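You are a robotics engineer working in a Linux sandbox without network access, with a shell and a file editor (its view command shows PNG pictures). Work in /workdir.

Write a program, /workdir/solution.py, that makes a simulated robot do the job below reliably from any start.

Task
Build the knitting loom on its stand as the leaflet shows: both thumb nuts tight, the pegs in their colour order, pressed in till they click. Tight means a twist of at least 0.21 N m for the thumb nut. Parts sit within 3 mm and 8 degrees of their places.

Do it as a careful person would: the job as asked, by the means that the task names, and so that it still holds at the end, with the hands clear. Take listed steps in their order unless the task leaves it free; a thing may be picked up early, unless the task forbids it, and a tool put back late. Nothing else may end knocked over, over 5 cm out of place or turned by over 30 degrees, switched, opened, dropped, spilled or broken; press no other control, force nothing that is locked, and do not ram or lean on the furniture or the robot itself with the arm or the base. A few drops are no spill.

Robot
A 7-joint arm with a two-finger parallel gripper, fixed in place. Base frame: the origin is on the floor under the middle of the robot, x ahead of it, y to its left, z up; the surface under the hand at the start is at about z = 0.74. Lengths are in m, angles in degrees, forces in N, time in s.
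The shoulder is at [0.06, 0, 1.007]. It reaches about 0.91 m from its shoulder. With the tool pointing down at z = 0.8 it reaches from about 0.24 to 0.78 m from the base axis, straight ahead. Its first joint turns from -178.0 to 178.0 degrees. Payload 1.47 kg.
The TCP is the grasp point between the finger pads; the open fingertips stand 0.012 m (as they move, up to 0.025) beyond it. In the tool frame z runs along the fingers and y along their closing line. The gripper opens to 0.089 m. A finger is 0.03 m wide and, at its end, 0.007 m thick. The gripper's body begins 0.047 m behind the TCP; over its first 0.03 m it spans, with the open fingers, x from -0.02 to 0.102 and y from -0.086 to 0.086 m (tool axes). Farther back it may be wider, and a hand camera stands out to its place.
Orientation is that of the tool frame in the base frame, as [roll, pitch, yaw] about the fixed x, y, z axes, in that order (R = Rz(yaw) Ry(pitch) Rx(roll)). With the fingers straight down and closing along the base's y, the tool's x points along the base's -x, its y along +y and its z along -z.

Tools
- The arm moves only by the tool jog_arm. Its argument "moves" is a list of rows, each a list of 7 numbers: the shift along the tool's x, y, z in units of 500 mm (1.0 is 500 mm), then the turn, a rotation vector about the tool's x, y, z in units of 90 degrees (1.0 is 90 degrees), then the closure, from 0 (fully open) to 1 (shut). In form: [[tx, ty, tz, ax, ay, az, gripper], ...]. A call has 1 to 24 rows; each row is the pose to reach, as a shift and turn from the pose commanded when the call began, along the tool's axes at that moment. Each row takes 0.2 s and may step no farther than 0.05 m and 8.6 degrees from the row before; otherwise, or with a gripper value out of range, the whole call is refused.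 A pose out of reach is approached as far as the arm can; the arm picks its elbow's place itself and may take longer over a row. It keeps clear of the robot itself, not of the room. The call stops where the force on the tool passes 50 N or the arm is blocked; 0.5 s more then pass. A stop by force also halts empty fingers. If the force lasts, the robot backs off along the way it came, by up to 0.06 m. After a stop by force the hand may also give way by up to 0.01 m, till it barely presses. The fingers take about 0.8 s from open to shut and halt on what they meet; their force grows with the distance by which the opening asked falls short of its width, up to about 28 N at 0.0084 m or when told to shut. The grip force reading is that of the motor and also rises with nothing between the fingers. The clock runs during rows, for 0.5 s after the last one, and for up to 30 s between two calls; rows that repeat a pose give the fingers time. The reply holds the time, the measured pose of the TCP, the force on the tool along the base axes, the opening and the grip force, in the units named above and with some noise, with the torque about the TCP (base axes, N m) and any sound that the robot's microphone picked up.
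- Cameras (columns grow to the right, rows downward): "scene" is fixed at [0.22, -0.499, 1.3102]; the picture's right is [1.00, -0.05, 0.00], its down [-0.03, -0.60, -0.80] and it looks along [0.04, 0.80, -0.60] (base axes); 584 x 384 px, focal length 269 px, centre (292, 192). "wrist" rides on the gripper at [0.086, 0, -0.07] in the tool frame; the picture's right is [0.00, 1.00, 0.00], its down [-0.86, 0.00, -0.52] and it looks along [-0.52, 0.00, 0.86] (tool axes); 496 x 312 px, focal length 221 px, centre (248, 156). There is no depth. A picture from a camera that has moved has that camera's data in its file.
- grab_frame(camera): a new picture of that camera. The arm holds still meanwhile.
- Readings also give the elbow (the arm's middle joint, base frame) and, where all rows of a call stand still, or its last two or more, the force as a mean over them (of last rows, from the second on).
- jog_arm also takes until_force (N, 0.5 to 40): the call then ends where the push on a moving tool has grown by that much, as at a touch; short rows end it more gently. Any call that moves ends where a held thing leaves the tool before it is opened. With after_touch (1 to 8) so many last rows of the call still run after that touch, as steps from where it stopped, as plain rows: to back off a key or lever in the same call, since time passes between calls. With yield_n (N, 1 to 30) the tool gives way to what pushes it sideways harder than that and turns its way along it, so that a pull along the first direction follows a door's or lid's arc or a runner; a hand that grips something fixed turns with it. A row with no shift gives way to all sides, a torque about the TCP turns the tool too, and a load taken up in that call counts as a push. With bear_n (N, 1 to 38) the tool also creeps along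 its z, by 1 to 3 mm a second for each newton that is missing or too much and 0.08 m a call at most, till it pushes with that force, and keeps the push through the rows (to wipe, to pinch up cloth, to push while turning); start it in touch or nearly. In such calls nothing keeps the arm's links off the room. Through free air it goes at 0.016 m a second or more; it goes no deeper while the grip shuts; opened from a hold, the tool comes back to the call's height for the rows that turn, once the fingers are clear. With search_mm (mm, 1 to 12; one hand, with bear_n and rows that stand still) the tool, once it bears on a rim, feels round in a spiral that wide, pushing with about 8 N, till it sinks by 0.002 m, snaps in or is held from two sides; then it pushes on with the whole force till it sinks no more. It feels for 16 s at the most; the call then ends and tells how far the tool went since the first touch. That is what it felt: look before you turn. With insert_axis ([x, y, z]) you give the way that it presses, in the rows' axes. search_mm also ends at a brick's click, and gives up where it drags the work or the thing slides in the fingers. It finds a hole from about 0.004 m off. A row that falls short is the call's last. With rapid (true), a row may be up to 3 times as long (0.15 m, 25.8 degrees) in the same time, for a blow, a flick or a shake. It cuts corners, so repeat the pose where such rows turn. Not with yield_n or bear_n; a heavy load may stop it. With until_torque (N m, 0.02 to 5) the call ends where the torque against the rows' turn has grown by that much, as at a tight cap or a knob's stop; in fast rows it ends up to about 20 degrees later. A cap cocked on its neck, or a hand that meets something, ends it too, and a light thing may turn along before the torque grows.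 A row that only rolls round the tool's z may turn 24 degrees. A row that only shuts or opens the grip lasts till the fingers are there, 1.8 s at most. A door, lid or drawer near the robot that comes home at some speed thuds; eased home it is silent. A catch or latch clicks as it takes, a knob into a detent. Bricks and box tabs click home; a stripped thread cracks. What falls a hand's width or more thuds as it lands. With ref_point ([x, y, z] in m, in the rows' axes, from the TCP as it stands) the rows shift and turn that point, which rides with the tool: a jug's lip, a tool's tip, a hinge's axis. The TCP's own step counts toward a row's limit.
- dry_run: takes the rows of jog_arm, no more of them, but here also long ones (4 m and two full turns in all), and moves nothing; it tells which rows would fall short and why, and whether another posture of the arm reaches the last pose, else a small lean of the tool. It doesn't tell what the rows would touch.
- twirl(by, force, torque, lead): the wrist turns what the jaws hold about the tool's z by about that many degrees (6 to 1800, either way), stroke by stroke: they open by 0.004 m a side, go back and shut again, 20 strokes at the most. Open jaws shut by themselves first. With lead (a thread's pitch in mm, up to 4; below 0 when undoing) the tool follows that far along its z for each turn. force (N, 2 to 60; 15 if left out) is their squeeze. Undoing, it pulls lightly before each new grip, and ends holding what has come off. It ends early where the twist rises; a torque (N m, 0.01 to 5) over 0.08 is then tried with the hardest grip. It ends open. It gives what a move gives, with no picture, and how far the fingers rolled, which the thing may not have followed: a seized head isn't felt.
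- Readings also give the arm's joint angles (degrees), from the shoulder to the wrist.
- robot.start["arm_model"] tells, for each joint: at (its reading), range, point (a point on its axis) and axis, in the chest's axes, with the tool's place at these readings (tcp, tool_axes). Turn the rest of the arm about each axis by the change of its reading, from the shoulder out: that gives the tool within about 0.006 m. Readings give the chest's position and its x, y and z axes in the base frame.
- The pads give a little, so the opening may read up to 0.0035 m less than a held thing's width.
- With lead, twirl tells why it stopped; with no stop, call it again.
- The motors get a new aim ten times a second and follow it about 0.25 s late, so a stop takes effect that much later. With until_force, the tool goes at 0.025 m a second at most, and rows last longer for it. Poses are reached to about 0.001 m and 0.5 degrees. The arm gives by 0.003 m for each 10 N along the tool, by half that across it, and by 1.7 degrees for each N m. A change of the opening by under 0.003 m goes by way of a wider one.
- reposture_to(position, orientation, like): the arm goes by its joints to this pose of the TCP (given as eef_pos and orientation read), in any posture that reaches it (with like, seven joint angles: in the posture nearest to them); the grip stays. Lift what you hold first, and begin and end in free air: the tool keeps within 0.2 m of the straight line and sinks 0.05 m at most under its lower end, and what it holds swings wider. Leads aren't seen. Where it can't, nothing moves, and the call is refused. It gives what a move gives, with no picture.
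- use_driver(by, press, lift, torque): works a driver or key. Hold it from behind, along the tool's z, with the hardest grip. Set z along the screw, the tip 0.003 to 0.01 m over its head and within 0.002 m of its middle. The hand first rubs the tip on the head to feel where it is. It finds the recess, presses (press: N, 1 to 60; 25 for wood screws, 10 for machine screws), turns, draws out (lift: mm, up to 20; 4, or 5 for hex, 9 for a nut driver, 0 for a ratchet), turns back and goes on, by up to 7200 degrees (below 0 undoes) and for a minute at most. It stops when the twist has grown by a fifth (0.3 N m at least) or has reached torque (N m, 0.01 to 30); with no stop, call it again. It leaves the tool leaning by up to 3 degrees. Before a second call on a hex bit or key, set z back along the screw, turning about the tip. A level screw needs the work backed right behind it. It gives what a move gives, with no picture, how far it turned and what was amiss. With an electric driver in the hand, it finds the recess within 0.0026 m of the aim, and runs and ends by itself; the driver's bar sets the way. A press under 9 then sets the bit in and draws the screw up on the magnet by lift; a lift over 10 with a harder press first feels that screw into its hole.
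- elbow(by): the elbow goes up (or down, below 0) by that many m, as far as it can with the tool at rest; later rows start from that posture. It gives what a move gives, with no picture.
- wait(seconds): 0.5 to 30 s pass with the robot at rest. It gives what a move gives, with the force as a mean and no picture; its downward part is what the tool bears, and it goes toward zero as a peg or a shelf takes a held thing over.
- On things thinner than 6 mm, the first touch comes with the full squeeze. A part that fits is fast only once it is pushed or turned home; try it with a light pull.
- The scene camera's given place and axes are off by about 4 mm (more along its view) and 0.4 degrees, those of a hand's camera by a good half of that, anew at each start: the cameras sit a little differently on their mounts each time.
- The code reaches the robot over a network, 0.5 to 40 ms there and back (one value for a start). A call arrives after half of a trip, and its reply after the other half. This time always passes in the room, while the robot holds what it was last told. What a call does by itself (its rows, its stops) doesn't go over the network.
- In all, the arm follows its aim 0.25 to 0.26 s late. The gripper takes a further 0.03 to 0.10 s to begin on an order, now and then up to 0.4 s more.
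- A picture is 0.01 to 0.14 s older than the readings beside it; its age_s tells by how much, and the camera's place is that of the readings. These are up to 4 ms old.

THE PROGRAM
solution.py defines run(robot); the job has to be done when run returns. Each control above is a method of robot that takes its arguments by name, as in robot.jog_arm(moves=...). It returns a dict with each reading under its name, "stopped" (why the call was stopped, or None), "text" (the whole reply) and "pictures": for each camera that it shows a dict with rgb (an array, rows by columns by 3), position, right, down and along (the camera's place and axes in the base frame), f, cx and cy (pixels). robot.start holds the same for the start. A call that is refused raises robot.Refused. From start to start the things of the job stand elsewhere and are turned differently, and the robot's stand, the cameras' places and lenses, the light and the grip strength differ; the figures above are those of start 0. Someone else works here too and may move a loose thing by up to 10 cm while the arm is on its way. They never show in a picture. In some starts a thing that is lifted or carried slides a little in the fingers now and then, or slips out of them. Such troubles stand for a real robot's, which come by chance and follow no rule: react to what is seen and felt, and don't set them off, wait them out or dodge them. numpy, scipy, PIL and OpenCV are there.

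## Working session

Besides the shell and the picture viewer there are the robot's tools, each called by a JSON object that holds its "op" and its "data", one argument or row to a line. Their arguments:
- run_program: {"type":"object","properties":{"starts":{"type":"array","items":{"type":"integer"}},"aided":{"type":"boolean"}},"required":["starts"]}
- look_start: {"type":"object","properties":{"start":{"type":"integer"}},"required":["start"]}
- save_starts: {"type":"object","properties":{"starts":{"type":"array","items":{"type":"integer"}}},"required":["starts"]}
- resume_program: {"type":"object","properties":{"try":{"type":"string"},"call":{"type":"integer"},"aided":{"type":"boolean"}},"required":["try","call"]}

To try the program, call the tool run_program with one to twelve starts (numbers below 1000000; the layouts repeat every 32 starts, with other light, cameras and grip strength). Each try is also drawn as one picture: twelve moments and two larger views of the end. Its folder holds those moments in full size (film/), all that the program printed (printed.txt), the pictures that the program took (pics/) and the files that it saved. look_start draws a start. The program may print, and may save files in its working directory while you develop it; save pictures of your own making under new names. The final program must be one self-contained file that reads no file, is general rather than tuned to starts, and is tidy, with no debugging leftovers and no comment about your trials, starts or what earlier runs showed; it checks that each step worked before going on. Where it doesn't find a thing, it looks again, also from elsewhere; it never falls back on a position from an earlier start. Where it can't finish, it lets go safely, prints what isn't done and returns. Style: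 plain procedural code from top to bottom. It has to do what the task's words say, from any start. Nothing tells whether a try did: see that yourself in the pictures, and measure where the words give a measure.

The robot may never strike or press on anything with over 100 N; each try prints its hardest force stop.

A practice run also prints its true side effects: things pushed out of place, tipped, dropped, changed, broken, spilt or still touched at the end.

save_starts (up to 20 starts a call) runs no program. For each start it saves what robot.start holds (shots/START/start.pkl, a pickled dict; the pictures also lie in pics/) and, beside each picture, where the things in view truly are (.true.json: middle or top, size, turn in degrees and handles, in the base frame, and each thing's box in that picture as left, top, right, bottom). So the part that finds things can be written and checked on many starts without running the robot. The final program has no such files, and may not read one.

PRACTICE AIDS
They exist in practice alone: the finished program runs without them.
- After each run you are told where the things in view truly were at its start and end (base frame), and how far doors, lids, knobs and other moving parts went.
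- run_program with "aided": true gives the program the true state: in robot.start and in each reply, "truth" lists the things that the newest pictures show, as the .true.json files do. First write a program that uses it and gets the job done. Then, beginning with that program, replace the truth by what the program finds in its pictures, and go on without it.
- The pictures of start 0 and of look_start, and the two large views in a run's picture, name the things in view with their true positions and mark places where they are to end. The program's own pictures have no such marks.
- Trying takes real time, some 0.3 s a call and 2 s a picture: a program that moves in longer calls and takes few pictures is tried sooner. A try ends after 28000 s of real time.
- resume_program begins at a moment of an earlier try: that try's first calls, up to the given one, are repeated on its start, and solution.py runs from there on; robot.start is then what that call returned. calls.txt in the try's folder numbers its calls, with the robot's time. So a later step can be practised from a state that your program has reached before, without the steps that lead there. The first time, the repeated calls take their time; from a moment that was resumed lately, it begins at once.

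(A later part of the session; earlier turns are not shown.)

```bash
cd /workdir && ls && wc -l src/*.py
```

```text
build.sh
dev.py
dir.txt
e1.py
e2.py
fake.py
geo.py
k_arm.py
k_find0.py
k_see.py
k_t.py
lay
lg.sh
lib0.py
mk.py
mkstate.py
mont.py
old
pics
runs
shots
solution.py
src
start0
t1.py
t10.py
t11.py
t12.py
t13.py
t14.py
t15.py
t16.py
t17.py
t18.py
t19.py
t2.py
t20.py
t21.py
t22.py
t23.py
t3.py
t4.py
t5.py
t6.py
t7.py
t8.py
t9.py
tab.py
tab2.py
tmp
v
  133 src/a_head.py
  134 src/b_room.py
  169 src/c_arm.py
  128 src/d_cam.py
   96 src/e_cal.py
  368 src/f_find.py
  172 src/g_look.py
  305 src/h_plan.py
  282 src/i_do.py
   90 src/j_run.py
   43 src/z_dev.py
 1920 total
```

```bash
cd /workdir && cat src/a_head.py src/b_room.py src/c_arm.py
```

```text
"""Builds the knitting loom: sleeves, ring, thumb nuts, then the pegs in the leaflet's colour order.

Lengths are in m and angles in degrees. The board frame lies on the table under the middle of the
mat, with u toward the peg racks and v toward the leaflet. A part has a place "p" (the middle of its
lower end as built in) and axes "R" (the third runs from that end to its top).
"""
import functools
import itertools

import cv2
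import numpy as np
from scipy import ndimage
from scipy.optimize import least_squares
from scipy.spatial.transform import Rotation

UP = np.array([0.0, 0.0, 1.0])
FULL_OPENING = 0.0888
PAD_HALF = 0.015
WRIST_REACH = 0.73
CAMERA_AT = np.array([0.086, 0.0, -0.07])
CAMERA_AXES = np.array([[0.0, 1.0, 0.0], [-0.85564, 0.0, -0.51758], [-0.51758, 0.0, 0.85564]])

# The kit. Heights on the board count from the table, those of the loom from the stand's top.
MAT_TOP = 0.009
RACK_TOP = 0.022
STAND_TOP = 0.0265
RACK_ROWS = -0.075 + 0.056 * np.arange(4)
RACK_HOLES = np.array([[0.182 + 0.048 * i, v, RACK_TOP] for v in RACK_ROWS for i in range(3)])
ROD_OFFSET = 0.105
ROD_LENGTH = 0.0875
RING_HEIGHT = 0.014
PEG_ANGLES = np.radians(15 + 30 * np.arange(12))
PEG_HOLES = np.stack([0.055 * np.cos(PEG_ANGLES), 0.055 * np.sin(PEG_ANGLES), np.full(12, RING_HEIGHT)], 1)
PIN_DEPTH = 0.010
THREAD_LENGTH = 0.0073
THREAD_PITCH = 1.25  # mm
NUT_TORQUE = 0.3  # N m
COLOURS = ("pink", "teal", "yellow")
STEPS = [("sleeve", "wood"), ("ring", "wood"), ("nut", "yellow")] + [("peg", colour) for colour in COLOURS]
PANEL_AT = np.array([0.134, 0.049, 0.0])  # the leaflet's view from above, on its page
PANEL_SCALE = 0.462

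# Round parts as convex pieces, each a list of (height, radius).
PROFILE = {
    "peg": [[(0.0, 0.0022), (0.002, 0.003), (0.010, 0.003)],
            [(0.010, 0.0055), (0.036, 0.0055)],
            [(0.036, 0.0055), (0.041, 0.007), (0.0445, 0.0055), (0.047, 0.002)]],
    "sleeve": [[(0.0, 0.010), (0.055, 0.010)]],
    "nut": [[(0.0, 0.0075), (0.005, 0.0075)], [(0.005, 0.014), (0.014, 0.014)]],
    "rod": [[(0.0, 0.004), (ROD_LENGTH, 0.004)]],
}
LENGTH = {kind: pieces[-1][-1][0] for kind, pieces in PROFILE.items()}
SPACE = {"space": 0.035, "ring space": 0.12}

# Holds: how high the fingertips stand on a part gripped from above; heights and leans for other grips.
TIPS_AT = {"peg": (0.016, 0.028), "sleeve": (0.028, 0.040), "nut": (0.003, 0.006)}
GRIP_AT = {"peg": (0.017, 0.025, 0.040), "sleeve": (0.012, 0.028, 0.043), "nut": (0.0095,)}
LEANS = [side * lean for lean in (15, 30, 45, 60, 70, 90, 120, 135, 150) for side in (1, -1)]
LEAN_COST = {"peg": 10, "sleeve": 90, "nut": 70, "ring": 0}
WIDE_GAP, NARROW_GAP, LEAVE_GAP = 0.010, 0.005, 0.008  # how much wider than a part the fingers open
PUSH_OPENING = 0.007
MOVE_COST = 50
GOOD_ENOUGH = 160

# The first pictures: the board's (u, v) that each aims at, the camera's place from there, and the way of its top.
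SURVEY = [((-0.29, -0.02), (0, -0.02, 0.25), None), ((-0.10, -0.11), (0, 0, 0.23), None),
          ((0.06, -0.11), (0, 0, 0.23), None), ((0.22, -0.11), (0, 0, 0.23), None),
          ((0.23, 0.0), (0.08, -0.05, 0.16), 20), ((0.34, -0.02), (0.02, 0, 0.24), None),
          ((0.27, 0.14), (0, -0.02, 0.23), 90), ((0.21, 0.01), (-0.08, 0, 0.17), 170),
          ((0.23, -0.02), (0, -0.15, 0.2), 130), ((0.11, 0.15), (0, -0.03, 0.23), 90),
          ((-0.12, 0.10), (0, -0.02, 0.25), None)]

ARM = {}     # the arm's model
NOW = {}     # the latest readings, the commanded pose and what is held
ROOM = {}    # where the board, the stand and the leaflet are, and the hand camera's mounting error
PARTS = []   # the loose and the built-in parts


class Trouble(Exception):
    """A step did not work out."""


class GiveUp(Exception):
    """The job can't be finished."""


# ---------------------------------------------------------------- geometry

def unit(v):
    v = np.asarray(v, float)
    return v / np.maximum(np.linalg.norm(v, axis=-1, keepdims=True), 1e-12)


def turn(axis, degrees):
    return Rotation.from_rotvec(np.radians(np.asarray(degrees, float))[..., None] * np.asarray(axis, float)).as_matrix()


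def angle(a, b):
    return np.degrees(np.arccos(np.clip((unit(a) * unit(b)).sum(-1), -1, 1)))


def bearing(v):
    return np.degrees(np.arctan2(v[..., 1], v[..., 0]))


def axes_along(axis):
    """Axes whose third is the given one and whose second is level."""
    z = unit(axis)
    y = unit(np.cross(UP, z) + [0, 1e-9, 0])
    return np.stack([np.cross(y, z), y, z], -1)


def grid(*ranges):
    return np.stack(np.meshgrid(*ranges, indexing="ij"), -1).reshape(-1, len(ranges))


def placed(thing, local):
    return thing["p"] + np.asarray(local, float) @ thing["R"].T


def within(thing, points):
    return (np.asarray(points, float) - thing["p"]) @ thing["R"]


def middle(part):
    return placed(part, [0, 0, LENGTH.get(part["kind"], RING_HEIGHT) / 2])


def outward(point):
    """The level direction from the shoulder to a point."""
    return unit((point - ARM["points"][0]) * [1, 1, 0])


# ---------------------------------------------------------------- what the arm may run into

def solid(thing, centre, half, corner=0.0, bore=0.0, floor=False):
    """A box in a thing's axes, with rounded upright edges and maybe a bore. Fingers may all but touch a floor."""
    return {"p": placed(thing, centre), "R": thing["R"], "half": np.array(half, float),
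            "corner": corner, "bore": bore, "floor": floor}


def column(thing, x, y, low, high, radius, bore=0.0):
    return solid(thing, [x, y, (low + high) / 2], [radius, radius, (high - low) / 2], radius, bore)


def distance(body, points):
    local = np.abs(within(body, points))
    x, y = (local[..., :2] - body["half"][:2] + body["corner"]).T
    flat = np.hypot(np.maximum(x, 0), np.maximum(y, 0)) + np.minimum(np.maximum(x, y), 0) - body["corner"]
    if body["bore"]:
        flat = np.maximum(flat, body["bore"] - np.hypot(local[..., 0], local[..., 1]).T)
    tall = local[..., 2].T - body["half"][2]
    return (np.hypot(np.maximum(flat, 0), np.maximum(tall, 0)) + np.minimum(np.maximum(flat, tall), 0)).T


def part_solids(part):
    if part["kind"] == "ring":
        h = RING_HEIGHT / 2
        return [column(part, 0, 0, 0, RING_HEIGHT, 0.069, 0.040)] + [
            solid(part, [side * 0.09, 0, h], [0.030, 0.014, h], 0.013) for side in (-1, 1)]
    return [column(part, 0, 0, piece[0][0], piece[-1][0], max(r for _, r in piece)) for piece in PROFILE[part["kind"]]]


def furniture():
    """Table, mat, racks, pins and stand."""
    board, stand = ROOM["board"], ROOM["stand"]
    h = (STAND_TOP - MAT_TOP) / 2
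    return ([solid(board, [0, 0.2, -0.4], [0.8, 0.4, 0.4], floor=True),
             solid(board, [0.002, 0, 0], [0.31, 0.14, MAT_TOP], floor=True),
             solid(board, [0.002, 0, 0], [0.31, 0.14, MAT_TOP - 0.005]),
             solid(stand, [0, 0, -h], [0.13, 0.075, h], 0.035, floor=True),
             solid(stand, [0, 0, -h - 0.005], [0.13, 0.075, h], 0.035)]
            + [solid(board, [0.23, v, 0], [0.06, 0.012, RACK_TOP]) for v in RACK_ROWS]
            + [column(board, side * 0.105, -0.095, 0, RACK_TOP, 0.003) for side in (-1, 1)]
            + [column(stand, side * ROD_OFFSET, 0, 0, ROD_LENGTH, 0.004) for side in (-1, 1)])


def obstacles(*but):
    board, page = ROOM["board"], ROOM["page"]
    doubt = page["doubt"]
    bodies = furniture() + [
        solid(page, [0, 0.10, -0.1], [0.21 + 5 * doubt, 0.20 + doubt, 0.1 + doubt]),
        solid(board, [0, 0.56, 0], [2, 0.2, 2]),
        solid(board, [-0.78, 0.2, 0], [0.2, 0.5, 2]),
        solid(board, [0.88, 0.2, 0], [0.2, 0.5, 2]),
        column({"p": ROOM["scene camera"], "R": np.eye(3)}, 0, 0, -0.03, 0.03, 0.03)]
    return bodies + [body for part in PARTS if not any(part is other for other in but) for body in part_solids(part)]


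def reach_of_tips(opening):
    """How far the fingertips stand beyond the TCP."""
    return np.sqrt(0.055 ** 2 - (0.035465 - (FULL_OPENING - opening) / 2) ** 2) - 0.030039


def balls(points, radius):
    return np.hstack([np.asarray(points, float), np.full((len(points), 1), radius)])


@functools.lru_cache(64)
def hand(opening):
    """Balls (x, y, z, radius) in the tool's axes that cover fingers, gripper, camera and last link."""
    across = np.linspace(-PAD_HALF, PAD_HALF, 7)
    boss = 0.0095 * turn([0, 1, 0], np.arange(-90, 91, 30))[:, :, 2] + [0, 0.014, -0.017]
    finger = np.vstack([
        balls(grid(across, [0, 0.0072], [0]), 0),
        balls(grid([-PAD_HALF, PAD_HALF], [0, 0.0072], -0.005 * np.arange(1, 7)), 0),
        balls(grid(np.linspace(-0.0118, 0.0118, 5), [0.0037], -0.004 - 0.006 * np.arange(6)), 0.0037),
        balls(boss, 0),
        balls(grid([-0.005, 0, 0.005], [0.0095], [-0.014, -0.021]), 0.0045),
        balls(grid([-0.008, 0, 0.008], [0.009], [-0.047]), 0.009),
        balls(grid([-0.004, 0.004], [0.008, 0.022], [-0.061]), 0.013),
        balls([[0, 0.034, -0.070]], 0.014)])
    finger[:, 1:3] += [opening / 2, reach_of_tips(opening)]
    link = (finger[-1, 1:3] + [0.035, -0.0895]) / 2
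    finger = np.vstack([finger, [0, *link, 0.022]])
    return np.vstack([
        finger, finger * [1, -1, 1, 1],
        balls(grid([-0.016, 0.016], [-0.036, -0.012, 0.012, 0.036], [-0.056]), 0.011),
        balls(grid([0], [-0.026, 0, 0.026], [-0.070]), 0.026),
        balls(grid([0], [-0.022, 0.022], [-0.095, -0.125]), 0.043),
        balls(grid([-0.042], [-0.007, 0.007], [-0.098, -0.118]), 0.020),
        balls([[0.0925, 0, -0.081]], 0.023),
        balls(np.linspace([0.042, 0, -0.120], [0.075, 0, -0.094], 3), 0.012),
        balls(grid([0], [0], [-0.16, -0.195, -0.23, -0.26]), 0.054)])


def part_balls(part):
    """Balls in a part's own axes that cover it."""
    if part["kind"] == "ring":
        arms = grid([-0.105, -0.08, 0.08, 0.105], [-0.007, 0.007], [0])
        return balls(np.vstack([PEG_HOLES * [0.9, 0.9, 0], PEG_HOLES * [1.1, 1.1, 0], arms]) + [0, 0, 0.007], 0.009)
    if part["kind"] == "nut":
        return balls([[0, 0, 0.007]], 0.015)
    radius = max(r for _, r in PROFILE[part["kind"]][-1])
    return balls(grid([0], [0], np.linspace(radius / 2, LENGTH[part["kind"]] - radius / 2, 6)), radius)


def spread(shape, p, R):
    """The balls of a shape at each of several poses."""
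    centres = p[:, None] + shape[:, :3] @ R.transpose(0, 2, 1)
    return np.concatenate([centres, np.broadcast_to(shape[:, 3:], (*centres.shape[:2], 1))], 2)


def clearance(shapes, bodies, enough=0.02):
    """For each row of balls, the least gap to any of the bodies."""
    gaps = np.full(len(shapes), enough)
    small = shapes[0, :, 3] < 0.005
    for group in (shapes[:, small], shapes[:, ~small]):
        if group.size == 0:
            continue
        low, high = ((group[..., :3] + side * (group[..., 3:] + enough)).T.astype(np.float32, order="C") for side in (-1, 1))
        lowest, highest = low.min((1, 2)), high.max((1, 2))
        for body in bodies:
            extent = np.abs(body["R"]) @ body["half"]
            least, most = (body["p"] - extent).tolist(), (body["p"] + extent).tolist()
            if (lowest > most).any() or (highest < least).any():
                continue
            ball, row = np.nonzero((low[0] < most[0]) & (high[0] > least[0]) & (low[1] < most[1])
                                   & (high[1] > least[1]) & (low[2] < most[2]) & (high[2] > least[2]))
            near = group[row, ball]
            gap = distance(body, near[:, :3]) - near[:, 3]
            if body["floor"]:
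                gap[(gap > 0.0005) & (near[:, 3] < 0.005)] = enough
            np.minimum.at(gaps, row, gap)
    return gaps


# ---------------------------------------------------------------- the arm

def learn_arm(start):
    model, chest = start["arm_model"], np.array(start["chest position"])
    limits = np.array(model["range"]) + [6, -6]
    limits[3, 0], limits[5] = 22, [-70, 145]
    ARM.update(at=np.array(model["at"]), limits=limits, points=model["point"] + chest, axes=unit(model["axis"]),
               tcp=model["tcp"] + chest, frame=np.array(model["tool_axes"]).T)


def forward(q):
    """The tool's places and axes, and the joints' points and axes, for rows of joint angles."""
    R, shift = np.tile(np.eye(3), (len(q), 1, 1)), np.zeros((len(q), 3))
    points, axes = [], []
    for j, (axis, point) in enumerate(zip(ARM["axes"], ARM["points"])):
        points.append(R @ point + shift)
        axes.append(R @ axis)
        R = R @ turn(axis, q[:, j] - ARM["at"][j])
        shift = points[-1] - R @ point
    return R @ ARM["tcp"] + shift, R @ ARM["frame"], np.stack(points, 1), np.stack(axes, 1)


def solve(p, R, q, steps=20):
    """Joint angles near q for rows of tool poses, the upper arm little twisted, and whether they get there."""
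    low, high = ARM["limits"].T
    for step in range(steps + 1):
        at, axes_at, points, axes = forward(q)
        left = R @ axes_at.transpose(0, 2, 1)
        spin = (left - left.transpose(0, 2, 1))[:, [2, 0, 1], [1, 2, 0]]
        spin = unit(spin) * np.arctan2(np.linalg.norm(spin, axis=1), np.trace(left, 0, 1, 2) - 1)[:, None]
        error = np.hstack([p - at, 0.3 * spin])
        if step == steps:
            return q, (np.linalg.norm(error, axis=1) < 0.001) & (np.abs(q[:, 6]) < high[6])
        jacobian = np.concatenate([np.cross(axes, at[:, None] - points), 0.3 * axes], 2)
        pull = np.radians(q) * [0, 0, -0.12, 0, 0, 0, 0] * (step < steps - 6)
        rest = error - np.einsum("nji,nj->ni", jacobian, pull)
        damped = jacobian.transpose(0, 2, 1) @ jacobian + 4e-4 * np.eye(6)
        change = pull + (jacobian @ np.linalg.solve(damped, rest[..., None]))[..., 0]
        q = q + np.degrees(change * np.minimum(1, 0.4 / (np.abs(change).max(1, keepdims=True) + 1e-9)))
        q = np.hstack([np.clip(q[:, :6], low[:6], high[:6]), (q[:, 6:] + 180) % 360 - 180])


def posture(p, R):
    q = np.tile([0.0, 20, 0, 90, 0, 70, 0], (len(p), 1))
    q[:, 0] = bearing(p - 0.25 * R[:, :, 2] - ARM["points"][0])
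    between = forward(q)[1].transpose(0, 2, 1) @ R
    q[:, 6] = np.degrees(np.arctan2(between[:, 1, 0] - between[:, 0, 1], between[:, 0, 0] + between[:, 1, 1]))
    return solve(p, R, q)


def awkwardness(q):
    """Grows for a twisted wrist and for a folded or stretched elbow."""
    return (0.5 * np.abs(q[:, 4]) + 0.3 * np.abs(q[:, 6])
            + 3 * np.maximum(q[:, 3] - 145, 0) + 3 * np.maximum(45 - q[:, 3], 0))


def arm_clearance(q, shape, bodies):
    """The least gap of the hand's shape and of the forearm, to the bodies and to the robot's own trunk."""
    p, R, points, _ = forward(q)
    share = np.linspace(0, 1, 5)[:, None]
    links = np.concatenate([points[:, 3, None] * share + points[:, 4, None] * (1 - share),
                            (points[:, 4] + p - 0.247 * R[:, :, 2])[:, None] / 2], 1)
    links = np.concatenate([links, np.full((*links.shape[:2], 1), 0.07)], 2)
    shapes = np.concatenate([spread(shape, p, R), links], 1)
    shoulder = {"p": ARM["points"][0], "R": np.eye(3)}
    trunk = [column(shoulder, 0, 0, -1.0, -0.25, 0.22), column(shoulder, 0, 0, -0.3, 0.06, 0.12)]
    return np.minimum(clearance(shapes, bodies), clearance(shapes[:, :-5], trunk))


def carried():
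    """The hand as it is now, with what it holds."""
    shape, held = hand(round(NOW["opening"], 3)), NOW["held"]
    if held is None:
        return shape
    return np.vstack([shape, spread(part_balls(held["part"]), held["p"][None], held["R"][None])[0]])


def route(goal):
    """Postures between here and the goal such that straight joint moves through them touch nothing."""
    shape, bodies = carried(), obstacles(NOW["held"] and NOW["held"]["part"])
    ends = np.array([NOW["q"], goal])
    needed = min(0.016, arm_clearance(ends, shape, bodies).min() - 0.002)
    anchors = np.vstack([ends, ends.mean(0)])
    p, R = forward(anchors)[:2]
    ways = [[]]
    for rise, back in ((0.04, 0), (0.08, 0.02), (0.13, 0.06), (0.05, 0.12), (0.2, 0.15), (0.1, 0.2), (0.28, 0.25)):
        aims = p + rise * UP - back * outward(p)
        aims[2, 2] = max(aims[2, 2], aims[:2, 2].max())
        first, last, between = solve(aims, R, anchors, 12)[0]
        first[6], last[6], between[6] = anchors[:, 6]
        ways += [[between], [first], [last], [first, last], [first, between, last]]
    for way in ways:
        stops = [ends[0], *way, goal]
        path = np.vstack([np.linspace(a, b, 3 + int(np.abs((b - a) * [2, 2, 2, 2, 1, 1, 0.5]).max() / 3))
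                          for a, b in zip(stops, stops[1:])])
        if arm_clearance(path, shape, bodies).min() >= needed:
            return [stop for a, b in zip(stops, stops[1:]) for stop in legs(a, b)]
    raise Trouble("there is no free way for the arm")


def legs(a, b):
    """Halves a joint move until the tool keeps near a straight line."""
    path = forward(np.linspace(a, b, 9))[0]
    astray = np.linalg.norm(path - np.linspace(path[0], path[-1], 9), axis=1).max()
    if astray < 0.13 and path[:, 2].min() > path[[0, -1], 2].min() - 0.03:
        return [b]
    return legs(a, (a + b) / 2) + legs((a + b) / 2, b)


def note(reply, aim=None):
    """Keeps a reply's readings. Without an aim, the arm is commanded to where it is."""
    NOW.update(reply=reply, p=np.array(reply["eef_pos"]), q=np.array(reply["joint angles"]),
               R=Rotation.from_euler("xyz", reply["orientation"], degrees=True).as_matrix(),
               opening=reply["gripper_width"])
    NOW["aim"], NOW["aim axes"] = aim or (NOW["p"], NOW["R"])
    NOW["clicked"] = NOW.get("clicked") or "snap" in reply["text"] or "click" in reply["text"]
    return reply


def travel(robot, q, p=None, R=None):
    """Goes by the joints to a posture, ending exactly at the pose if one is given."""
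    stops = route(q)
    poses = list(zip(*forward(np.array(stops))[:2]))
    if p is not None:
        poses[-1] = p, R
    for stop, (place, axes) in zip(stops, poses):
        try:
            reply = robot.reposture_to(position=place.tolist(), like=stop.tolist(),
                                       orientation=Rotation.from_matrix(axes).as_euler("xyz", degrees=True).tolist())
        except robot.Refused as refusal:
            raise Trouble(f"the arm refused a move ({refusal})")
        note(reply, None if reply["stopped"] else (place, axes))
        if np.linalg.norm(NOW["p"] - place) > 0.01:
            raise Trouble("the arm was stopped on its way")


def move(robot, p, R=None, opening=None, step=0.04, rest=0, **options):
    """Moves the tool on a straight line, and tells whether it got there unhindered."""
    if opening is not None:
        NOW["grip"] = float(np.clip(1 - opening / FULL_OPENING, 0, 1))
    start, axes = NOW["aim"], NOW["aim axes"]
    R = axes if R is None else R
    shift, spin = (p - start) @ axes, Rotation.from_matrix(axes.T @ R).as_rotvec(degrees=True)
    count = int(max(1, np.ceil(np.linalg.norm(shift) / step), np.ceil(np.linalg.norm(spin) / 8)))
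    if count + rest > 24:
        halfway = axes @ Rotation.from_rotvec(spin / 2, degrees=True).as_matrix()
        return (move(robot, (start + p) / 2, halfway, None, step, 0, **options)
                and move(robot, p, R, None, step, rest, **options))
    shares = np.minimum(np.arange(1, count + rest + 1) / count, 1)
    rows = [[*(share * shift / 0.5).tolist(), *(share * spin / 90).tolist(), NOW["grip"]] for share in shares]
    reply = robot.jog_arm(moves=rows, **options)
    free = not reply["stopped"] and "out of reach" not in reply["text"]
    note(reply, (np.array(p, float), R) if free else None)
    return free


def set_opening(robot, opening):
    move(robot, NOW["aim"], opening=opening, rest=1)


def servo(robot, p):
    """Makes up for what the arm falls short of a near point by."""
    for _ in range(4):
        error = p - NOW["p"]
        if np.linalg.norm(error * [1, 1, 0.7]) < 0.0006 or np.linalg.norm(NOW["reply"]["ft_force"]) > 4:
            return
        move(robot, NOW["aim"] + 0.7 * error)
```

```bash
cd /workdir && cat src/d_cam.py src/e_cal.py src/g_look.py
```

```text
# ---------------------------------------------------------------- pictures

def project(view, points):
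    local = (np.asarray(points) - view["position"]) @ view["axes"].T
    return view["centre"] + view["f"] * local[..., :2] / np.maximum(local[..., 2:], 1e-3)


def rays(view, pixels):
    flat = (np.asarray(pixels, float) - view["centre"]) / view["f"]
    return unit(flat @ view["axes"][:2] + view["axes"][2])


def on_plane(view, pixels, point, normal=UP):
    ways = rays(view, pixels)
    return view["position"] + ways * ((point - view["position"]) @ normal / (ways @ normal))[..., None]


def sample(image, pixels):
    """The image's values at an array of pixel places; 0 outside."""
    flat = np.clip(pixels, -9, 9999).astype(np.float32).reshape(-1, 2)
    rows = np.resize(flat, (len(flat) // 1024 + 1, 1024, 2))
    values = cv2.remap(image, rows[..., 0], rows[..., 1], cv2.INTER_LINEAR)
    return values.reshape(-1, *image.shape[2:])[:len(flat)].reshape(*pixels.shape[:-1], *image.shape[2:])


def as_view(picture):
    return {"rgb": picture["rgb"].astype(np.float32), "f": picture["f"], "position": np.array(picture["position"]),
            "centre": np.array([picture["cx"], picture["cy"]]) - 0.5,
            "axes": np.array([picture["right"], picture["down"], picture["along"]])}


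def find_stand_roughly(view):
    """The stand's pose from the red-brown patch of its size in a picture, or None."""
    xs, ys = np.arange(-0.3, 1.0, 0.004), np.arange(-0.9, 0.9, 0.004)
    seen = sample(view["rgb"], project(view, grid(xs, ys, [0.74 + STAND_TOP]))).reshape(len(xs), len(ys), 3)
    tints, usual = -np.diff(np.log(seen + 4)), np.median(-np.diff(np.log(view["rgb"] + 4)), (0, 1))
    red, yellow = np.moveaxis(tints - usual, -1, 0)
    best, stand = 0.07, None
    for least in (0.10, 0.13, 0.16, 0.19, 0.23, 0.28):
        mask = ((red > least) & (red > 0.9 * yellow) & (seen[..., 0] > 46)).astype(np.uint8)
        mask = cv2.morphologyEx(cv2.morphologyEx(mask, cv2.MORPH_CLOSE, np.ones((3, 3))), cv2.MORPH_OPEN, np.ones((7, 7)))
        for contour in cv2.findContours(mask, cv2.RETR_EXTERNAL, cv2.CHAIN_APPROX_NONE)[0]:
            (j, i), size, slant = cv2.minAreaRect(contour)
            hollow = 1 - cv2.contourArea(contour) / (size[0] * size[1] + 1)
            misfit = abs(max(size) * 0.004 - 0.26) + abs(min(size) * 0.004 - 0.15) + 0.05 * hollow
            if misfit < best:
                p = np.array([xs[0] + i * 0.004, ys[0] + j * 0.004, 0.74 + STAND_TOP])
                R = turn(UP, (90 if size[0] >= size[1] else 0) - slant)
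                best, stand = misfit, {"p": p, "R": R if R[:, 1] @ outward(p) > 0 else R @ turn(UP, 180)}
    return stand


def page_at(u, v, yaw, doubt):
    """The leaflet's printed face: x to the right and y up the page from the middle of its lower edge."""
    board = ROOM["board"]
    return {"p": placed(board, [u, v, 0]), "R": board["R"] @ turn(UP, yaw) @ turn([1, 0, 0], 63), "doubt": doubt}


def aim_camera(robot, target, offset, side=None):
    """Brings the hand camera to target + offset, or nearer the robot if it must, facing the target.

    The picture's top points about along side, or wherever the arm has least to travel."""
    shape, bodies = carried(), obstacles(NOW["held"] and NOW["held"]["part"])
    for back, rise in ((0, 0), (0.03, 0.02), (0.07, 0.03), (0.12, 0.04), (0.18, 0.06), (0.26, 0.08)):
        eye = target + offset - back * outward(target) + rise * UP
        R = axes_along(target - eye) @ turn(UP, np.arange(0, 360, 15)) @ CAMERA_AXES
        p = eye - R @ CAMERA_AT
        q, fine = posture(p, R)
        fine &= arm_clearance(q, shape, bodies) > 0.018
        cost = np.abs(q - NOW["q"]).max(1) + awkwardness(q)
        if side is not None:
            cost += 5 * angle(-R @ CAMERA_AXES[1], side)
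        for k in sorted(np.flatnonzero(fine), key=lambda k: cost[k])[:3]:
            try:
                return travel(robot, q[k], p[k], R[k])
            except Trouble:
                continue
    raise Trouble("the camera can't be brought to a view")


def shadow(view, shape):
    """The pixels that a row of balls covers."""
    mask = np.zeros(view["rgb"].shape[:2], np.uint8)
    depth = (shape[:, :3] - view["position"]) @ view["axes"][2]
    for pixel, radius, far in zip(project(view, shape[:, :3]), shape[:, 3], depth):
        if far > radius + 0.01:
            stretch = np.hypot(1, min(1, np.linalg.norm(pixel - view["centre"]) / view["f"]))
            size = stretch * view["f"] * (radius + 0.002) / np.sqrt(far ** 2 - radius ** 2)
            cv2.circle(mask, np.round(pixel).astype(int).tolist(), int(size + 2), 1, -1)
    return mask


def take_picture(robot):
    """A picture of the hand camera; "open" is 1 where the hand doesn't hide the room."""
    note(robot.wait(seconds=0.5), (NOW["aim"], NOW["aim axes"]))
    view = as_view(robot.grab_frame(camera="wrist")["pictures"]["wrist"])
    view["tool"] = {"p": NOW["p"], "R": NOW["R"]}
    view["open"] = 1 - shadow(view, spread(carried(), NOW["p"][None], NOW["R"][None])[0]).astype(np.float32)
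    return prepared(view) if "white" in ROOM else view


def shows(view, points):
    """Which points the picture shows well, with some room around them."""
    room = cv2.erode(view["open"], np.ones((21, 21)), borderValue=0)
    near = np.linalg.norm(points - view["position"], axis=-1) < 0.4
    return (sample(room, project(view, points)) > 0.5) & near & (angle(view["position"] - points, UP) < 52)


def cover(robot, views, points, most):
    """Takes more pictures until two show each of the points."""
    counts = sum(shows(view, points).astype(int) for view in views) + np.zeros(len(points), int)
    for _ in range(most):
        wanting = points[counts < 2]
        if len(wanting) == 0:
            break
        close = np.linalg.norm(wanting[:, None] - wanting, axis=2) < 0.11
        group = close[close.sum(1).argmax()]
        target = wanting[group].mean(0)
        others = [view["position"] for view in views if shows(view, target[None])[0]] or [target + outward(target)]
        try:
            aim_camera(robot, target, 0.24 * UP + 0.04 * unit((target - others[-1]) * [1, 1, 0]))
        except Trouble:
            counts[np.flatnonzero(counts < 2)[group]] = 2
            continue
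        views.append(take_picture(robot))
        counts += shows(views[-1], points)


def find_bias(views):
    """The shift and turn, fixed in the room, by which the camera's stated pose differs from the tool's readings."""
    slopes = np.vstack([np.hstack([view["tool"]["R"], np.eye(3)]) for view in views])
    shifts = [view["position"] - placed(view["tool"], CAMERA_AT) for view in views]
    turns = Rotation.from_matrix([view["axes"].T @ CAMERA_AXES @ view["tool"]["R"].T for view in views]).as_rotvec()
    return np.linalg.lstsq(slopes, np.column_stack([np.ravel(shifts), turns.ravel()]), rcond=None)[0][3:].T


def remounted(view, mount):
    """The view without that bias, and with the camera shifted and turned on its mount."""
    shift, spin = ROOM["bias"]
    axes = view["axes"] @ Rotation.from_rotvec(spin).as_matrix()
    return dict(view, position=view["position"] - shift + mount[:3] @ axes,
                axes=Rotation.from_rotvec(mount[3:]).as_matrix() @ axes)


def flatten(view, image, thing, corner, step, size):
    """The image as it lies on a plane of a thing's axes: columns go along x and rows along y, from a corner."""
    lens = np.array([[view["f"], 0, view["centre"][0]], [0, view["f"], view["centre"][1]], [0, 0, 1]])
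    plane = np.column_stack([step * thing["R"][:, :2], placed(thing, corner) - view["position"]])
    return cv2.warpPerspective(image, lens @ view["axes"] @ plane, size, flags=cv2.INTER_LINEAR | cv2.WARP_INVERSE_MAP)


def find_holes(view, thing, centre, half, radius=0.003):
    """The pixels of the round dark holes in the wood, on a plane of a thing's axes around a centre."""
    step = 0.0005
    corner = np.asarray(centre) - [half, half, 0]
    red = flatten(view, view["rgb"][..., 0] * view["open"], thing, corner, step, [int(2 * half / step)] * 2)
    k = int(2.3 * radius / step)
    r = np.hypot(*np.mgrid[-k:k + 1, -k:k + 1]) * step
    pattern = np.clip((r - radius) / 0.001 + 0.5, 0, 1).astype(np.float32)
    match = np.pad(cv2.matchTemplate(red, pattern, cv2.TM_CCOEFF_NORMED), k)
    found = []
    for i, j in zip(*np.nonzero((match > 0.7) & (match == cv2.dilate(match, np.ones((k, k)))))):
        window = np.s_[i - k:i + k + 1, j - k:j + k + 1]
        rim = red[window][(r > 1.6 * radius) & (r < 2.1 * radius)]
        wood, hole = np.median(rim), np.median(red[window][r < 0.5 * radius])
        if hole < 0.62 * wood and rim.min() > 0.65 * wood:
            weight = np.clip((0.8 * wood + 0.2 * hole - red[window]) / (0.5 * (wood - hole)), 0, 1) * (r < 1.7 * radius)
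            down, across = ndimage.center_of_mass(weight)
            found.append(project(view, placed(thing, corner + step * np.array([j - k + across, i - k + down, 0]))))
    return np.reshape(found, (-1, 2))


def match_pattern(seen, pattern, yaws, tolerance):
    """The level pose that puts most of a pattern's points on seen ones, and how many those are."""
    best, pose = 0, None
    for yaw in yaws:
        turned = pattern @ turn(UP, yaw).T
        shifts = (seen[:, None] - turned).reshape(-1, 3)
        apart = np.linalg.norm(shifts[:, None] - shifts, axis=2)
        votes = np.maximum(1 - (apart / tolerance) ** 2, 0)
        k = votes.sum(1).argmax()
        if votes[k].sum() > best:
            best, pose = votes[k].sum(), {"p": votes[k] @ shifts / votes[k].sum(), "R": turn(UP, yaw)}
    return pose, best


def pair_up(view, pixels, thing, pattern, tolerance):
    """The pattern's points and the pixels that show them."""
    seen = on_plane(view, pixels, placed(thing, pattern[0]), thing["R"][:, 2])
    apart = np.linalg.norm(seen[:, None] - placed(thing, pattern), axis=2)
    near = apart.min(1) < tolerance
    return pattern[apart.argmin(1)[near]], pixels[near]


def nudged(thing, change):
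    """A pose shifted by change[:3] and turned by the rotation vector change[3:]."""
    return dict(thing, p=thing["p"] + change[:3], R=Rotation.from_rotvec(change[3:]).as_matrix() @ thing["R"])


def calibrate(views):
    """Finds the board's pose and the camera's mounting error from the racks' holes. Tells whether it could."""
    rough, ROOM["bias"] = ROOM["board"], find_bias(views)
    centre = RACK_HOLES.mean(0)
    holes = [find_holes(view, rough, centre, 0.15) for view in views]
    seen = np.vstack([on_plane(view, pixels, placed(rough, centre)) for view, pixels in zip(views, holes)])
    if len(seen) < 30:
        return False
    board = match_pattern(seen, RACK_HOLES, bearing(rough["R"][:, 0]) + np.arange(-6, 7), 0.006)[0]
    pairs = [pair_up(view, pixels, board, RACK_HOLES, 0.008) for view, pixels in zip(views, holes)]

    def board_at(x):
        return nudged(board, np.r_[x[6:9], 0, 0, x[9]])

    def misfit(x):
        return np.concatenate([(project(remounted(view, x[:6]), placed(board_at(x), points)) - pixels).ravel()
                               for view, (points, pixels) in zip(views, pairs)])

    result = least_squares(misfit, np.zeros(10), loss="cauchy", f_scale=0.3, x_scale=0.001)
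    if len(result.fun) < 60 or np.median(np.abs(result.fun)) > 0.4:
        return False
    ROOM.update(board=board_at(result.x), mount=result.x[:6])
    return True


# ---------------------------------------------------------------- looking around

def find_board(robot):
    """Guesses the board's pose from the stand. If no camera shows it, the hand draws back and turns aside."""
    pictures, facing, axes = robot.start["pictures"], outward(NOW["p"]), NOW["R"]
    ROOM["scene camera"] = np.array(pictures["scene"]["position"])
    for swing in (None, 0, -35, 35):
        if swing is not None:
            p = ARM["points"][0] + turn(UP, swing) @ (0.33 * facing + 0.12 * UP)
            move(robot, p, turn(UP, swing) @ axes, rest=2)
            pictures = {camera: robot.grab_frame(camera=camera)["pictures"][camera] for camera in pictures}
        for camera in ("scene", "wrist"):
            stand = find_stand_roughly(as_view(pictures[camera]))
            if stand is not None:
                ROOM.update(stand=stand, board={"p": placed(stand, [0, -0.05, -STAND_TOP]), "R": stand["R"]})
                ROOM["page"] = page_at(0.03, 0.183, 0, 0.02)
                return
    raise Trouble("the stand is nowhere to be seen")


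def work_area(margin=0.0):
    """Points just over the table where parts may lie."""
    points = grid(np.arange(-0.34 - margin, 0.41 + margin, 0.02), np.arange(-0.17, 0.2 + margin, 0.02), [0.025])
    return placed(ROOM["board"], points[(points[:, 1] < 0.16) | (np.abs(points[:, 0] - 0.03) > 0.23)])


def sweep(robot, shift):
    """Pictures of the whole work area."""
    board, views = ROOM["board"], []
    for target, offset, side in SURVEY:
        try:
            aim_camera(robot, placed(board, [*target, 0.015]), board["R"] @ offset + shift,
                       None if side is None else board["R"] @ turn(UP, side)[:, 0])
        except Trouble:
            continue
        views.append(take_picture(robot))
    cover(robot, views, work_area(), 7)
    return views


def close_look(robot, point):
    """Two near pictures of a point, from its left and its right."""
    views, out = [], outward(point)
    for side in (-1, 1):
        try:
            aim_camera(robot, point, 0.16 * UP - 0.03 * out + side * 0.07 * np.cross(UP, out))
        except Trouble:
            continue
        views.append(take_picture(robot))
    return views


def all_known():
    return len(PARTS) == 17


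def identify(robot, views):
    """Finds the missing parts in the views, with a closer look at what is doubtful."""
    if not any(part["kind"] == "ring" for part in PARTS):
        find_ring(views)
    doubtful = find_parts(views, 0.76)
    for point in doubtful[:4]:
        if not all_known():
            views += close_look(robot, point)
            find_parts(views, 0.62)


def survey(robot):
    """Calibrates the hand camera, and finds the board, the parts, the stand and the leaflet's colour order."""
    find_board(robot)
    set_opening(robot, 0.0)
    views = sweep(robot, np.zeros(3))
    if not calibrate(views):
        views += sweep(robot, -0.03 * outward(ROOM["board"]["p"]))
        if not calibrate(views):
            raise Trouble("the camera can't be calibrated on the peg racks")
    balance_white(views)
    views = [prepared(view) for view in views]
    for u in (0.14, 0.08, 0.20, None):
        if read_leaflet(views):
            break
        if u is None:
            raise Trouble("the leaflet can't be read")
        aim_camera(robot, placed(ROOM["board"], [u, 0.2, 0.045]), ROOM["board"]["R"] @ [0, -0.14, 0.17])
        views.append(take_picture(robot))
    stand, match, _ = fit_stand(views)
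    if match > 0.8:
        ROOM["stand"] = stand
    identify(robot, views)
    search(robot, None)


def forget(part):
    PARTS[:] = [other for other in PARTS if other is not part]


def others_than(part):
    return fixtures() + [other for other in PARTS if other is not part]


def review(views):
    """Forgets the loose parts that the views should show but don't."""
    for part in loose():
        telling = [view for view in views if shows(view, middle(part)[None])[0]]
        match, shown = agreement(part, windows(part, telling, others_than(part)))
        if shown > 0.7 and match < (0.5 if part["kind"] == "ring" else 0.25):
            log("gone", desc(part), match, shown) #dev
            forget(part)


def search(robot, near):
    """Looks for what is missing: at a point, around it, and then all over the table."""
    views, area = [], work_area(0.1)
    for stage in range(0 if near is not None else 2, 4):
        if all_known():
            return
        if NOW["opening"] > 0.005:
            set_opening(robot, 0.0)
        if stage == 0:
            views += close_look(robot, near)
        elif stage == 1:
            cover(robot, views, area[np.linalg.norm((area - near)[:, :2], axis=1) < 0.13], 6)
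        elif stage == 2:
            views = sweep(robot, 0.02 * UP - 0.02 * outward(ROOM["board"]["p"]))
        else:
            cover(robot, views, area, 10)
        review(views)
        identify(robot, views)
        log("search", stage, len(views), len(PARTS)) #dev


def move_loom(stand):
    """Takes the stand to be at a new pose, with all that is built on it."""
    old = ROOM["stand"]
    for part in PARTS:
        if part["built"]:
            part.update(p=placed(stand, within(old, part["p"])), R=stand["R"] @ old["R"].T @ part["R"])
    ROOM["stand"] = stand


def track_ring(views, freedom):
    """Corrects the built-in ring's pose, and its pegs', from the empty holes. Tells how many were seen."""
    ring = next(part for part in PARTS if part["kind"] == "ring")
    seen, count = fit_holes(ring, views, np.array([freedom, freedom, 0.0002, 0.001, 0.001, 5 * freedom]))
    log("ring", count, (seen["p"] - ring["p"]) * 1000, bearing(seen["R"][:, 0]) - bearing(ring["R"][:, 0])) #dev
    for part in PARTS:
        if part["built"] and part["kind"] == "peg":
            part["p"] = placed(seen, within(ring, part["p"]))
    ring.update(p=seen["p"], R=seen["R"])
    return count


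def locate_loom(robot):
    """Measures where the stand is now, and the ring on it. Gives the pictures."""
    for attempt in range(3):
        stand, views = ROOM["stand"], []
        for side in (-1, 1):
            aim_camera(robot, placed(stand, [0, 0, 0.02]), stand["R"] @ [0.035 * side, -0.04, 0.24 + 0.03 * attempt],
                       stand["R"][:, 1])
            views.append(take_picture(robot))
        seen, match, shown = fit_stand(views)
        log("stand", (seen["p"] - stand["p"]) * 1000, bearing(seen["R"][:, 0]) - bearing(stand["R"][:, 0]), match, shown) #dev
        if match > 0.88 and shown > 0.4:
            move_loom(seen)
            if not vacant("ring", "wood"):
                track_ring(views, 0.002)
            return views
        scene = as_view(robot.grab_frame(camera="scene")["pictures"]["scene"])
        move_loom(next(filter(None, map(find_stand_roughly, [scene, *views])), seen))
    raise Trouble("the stand can't be made out")
```

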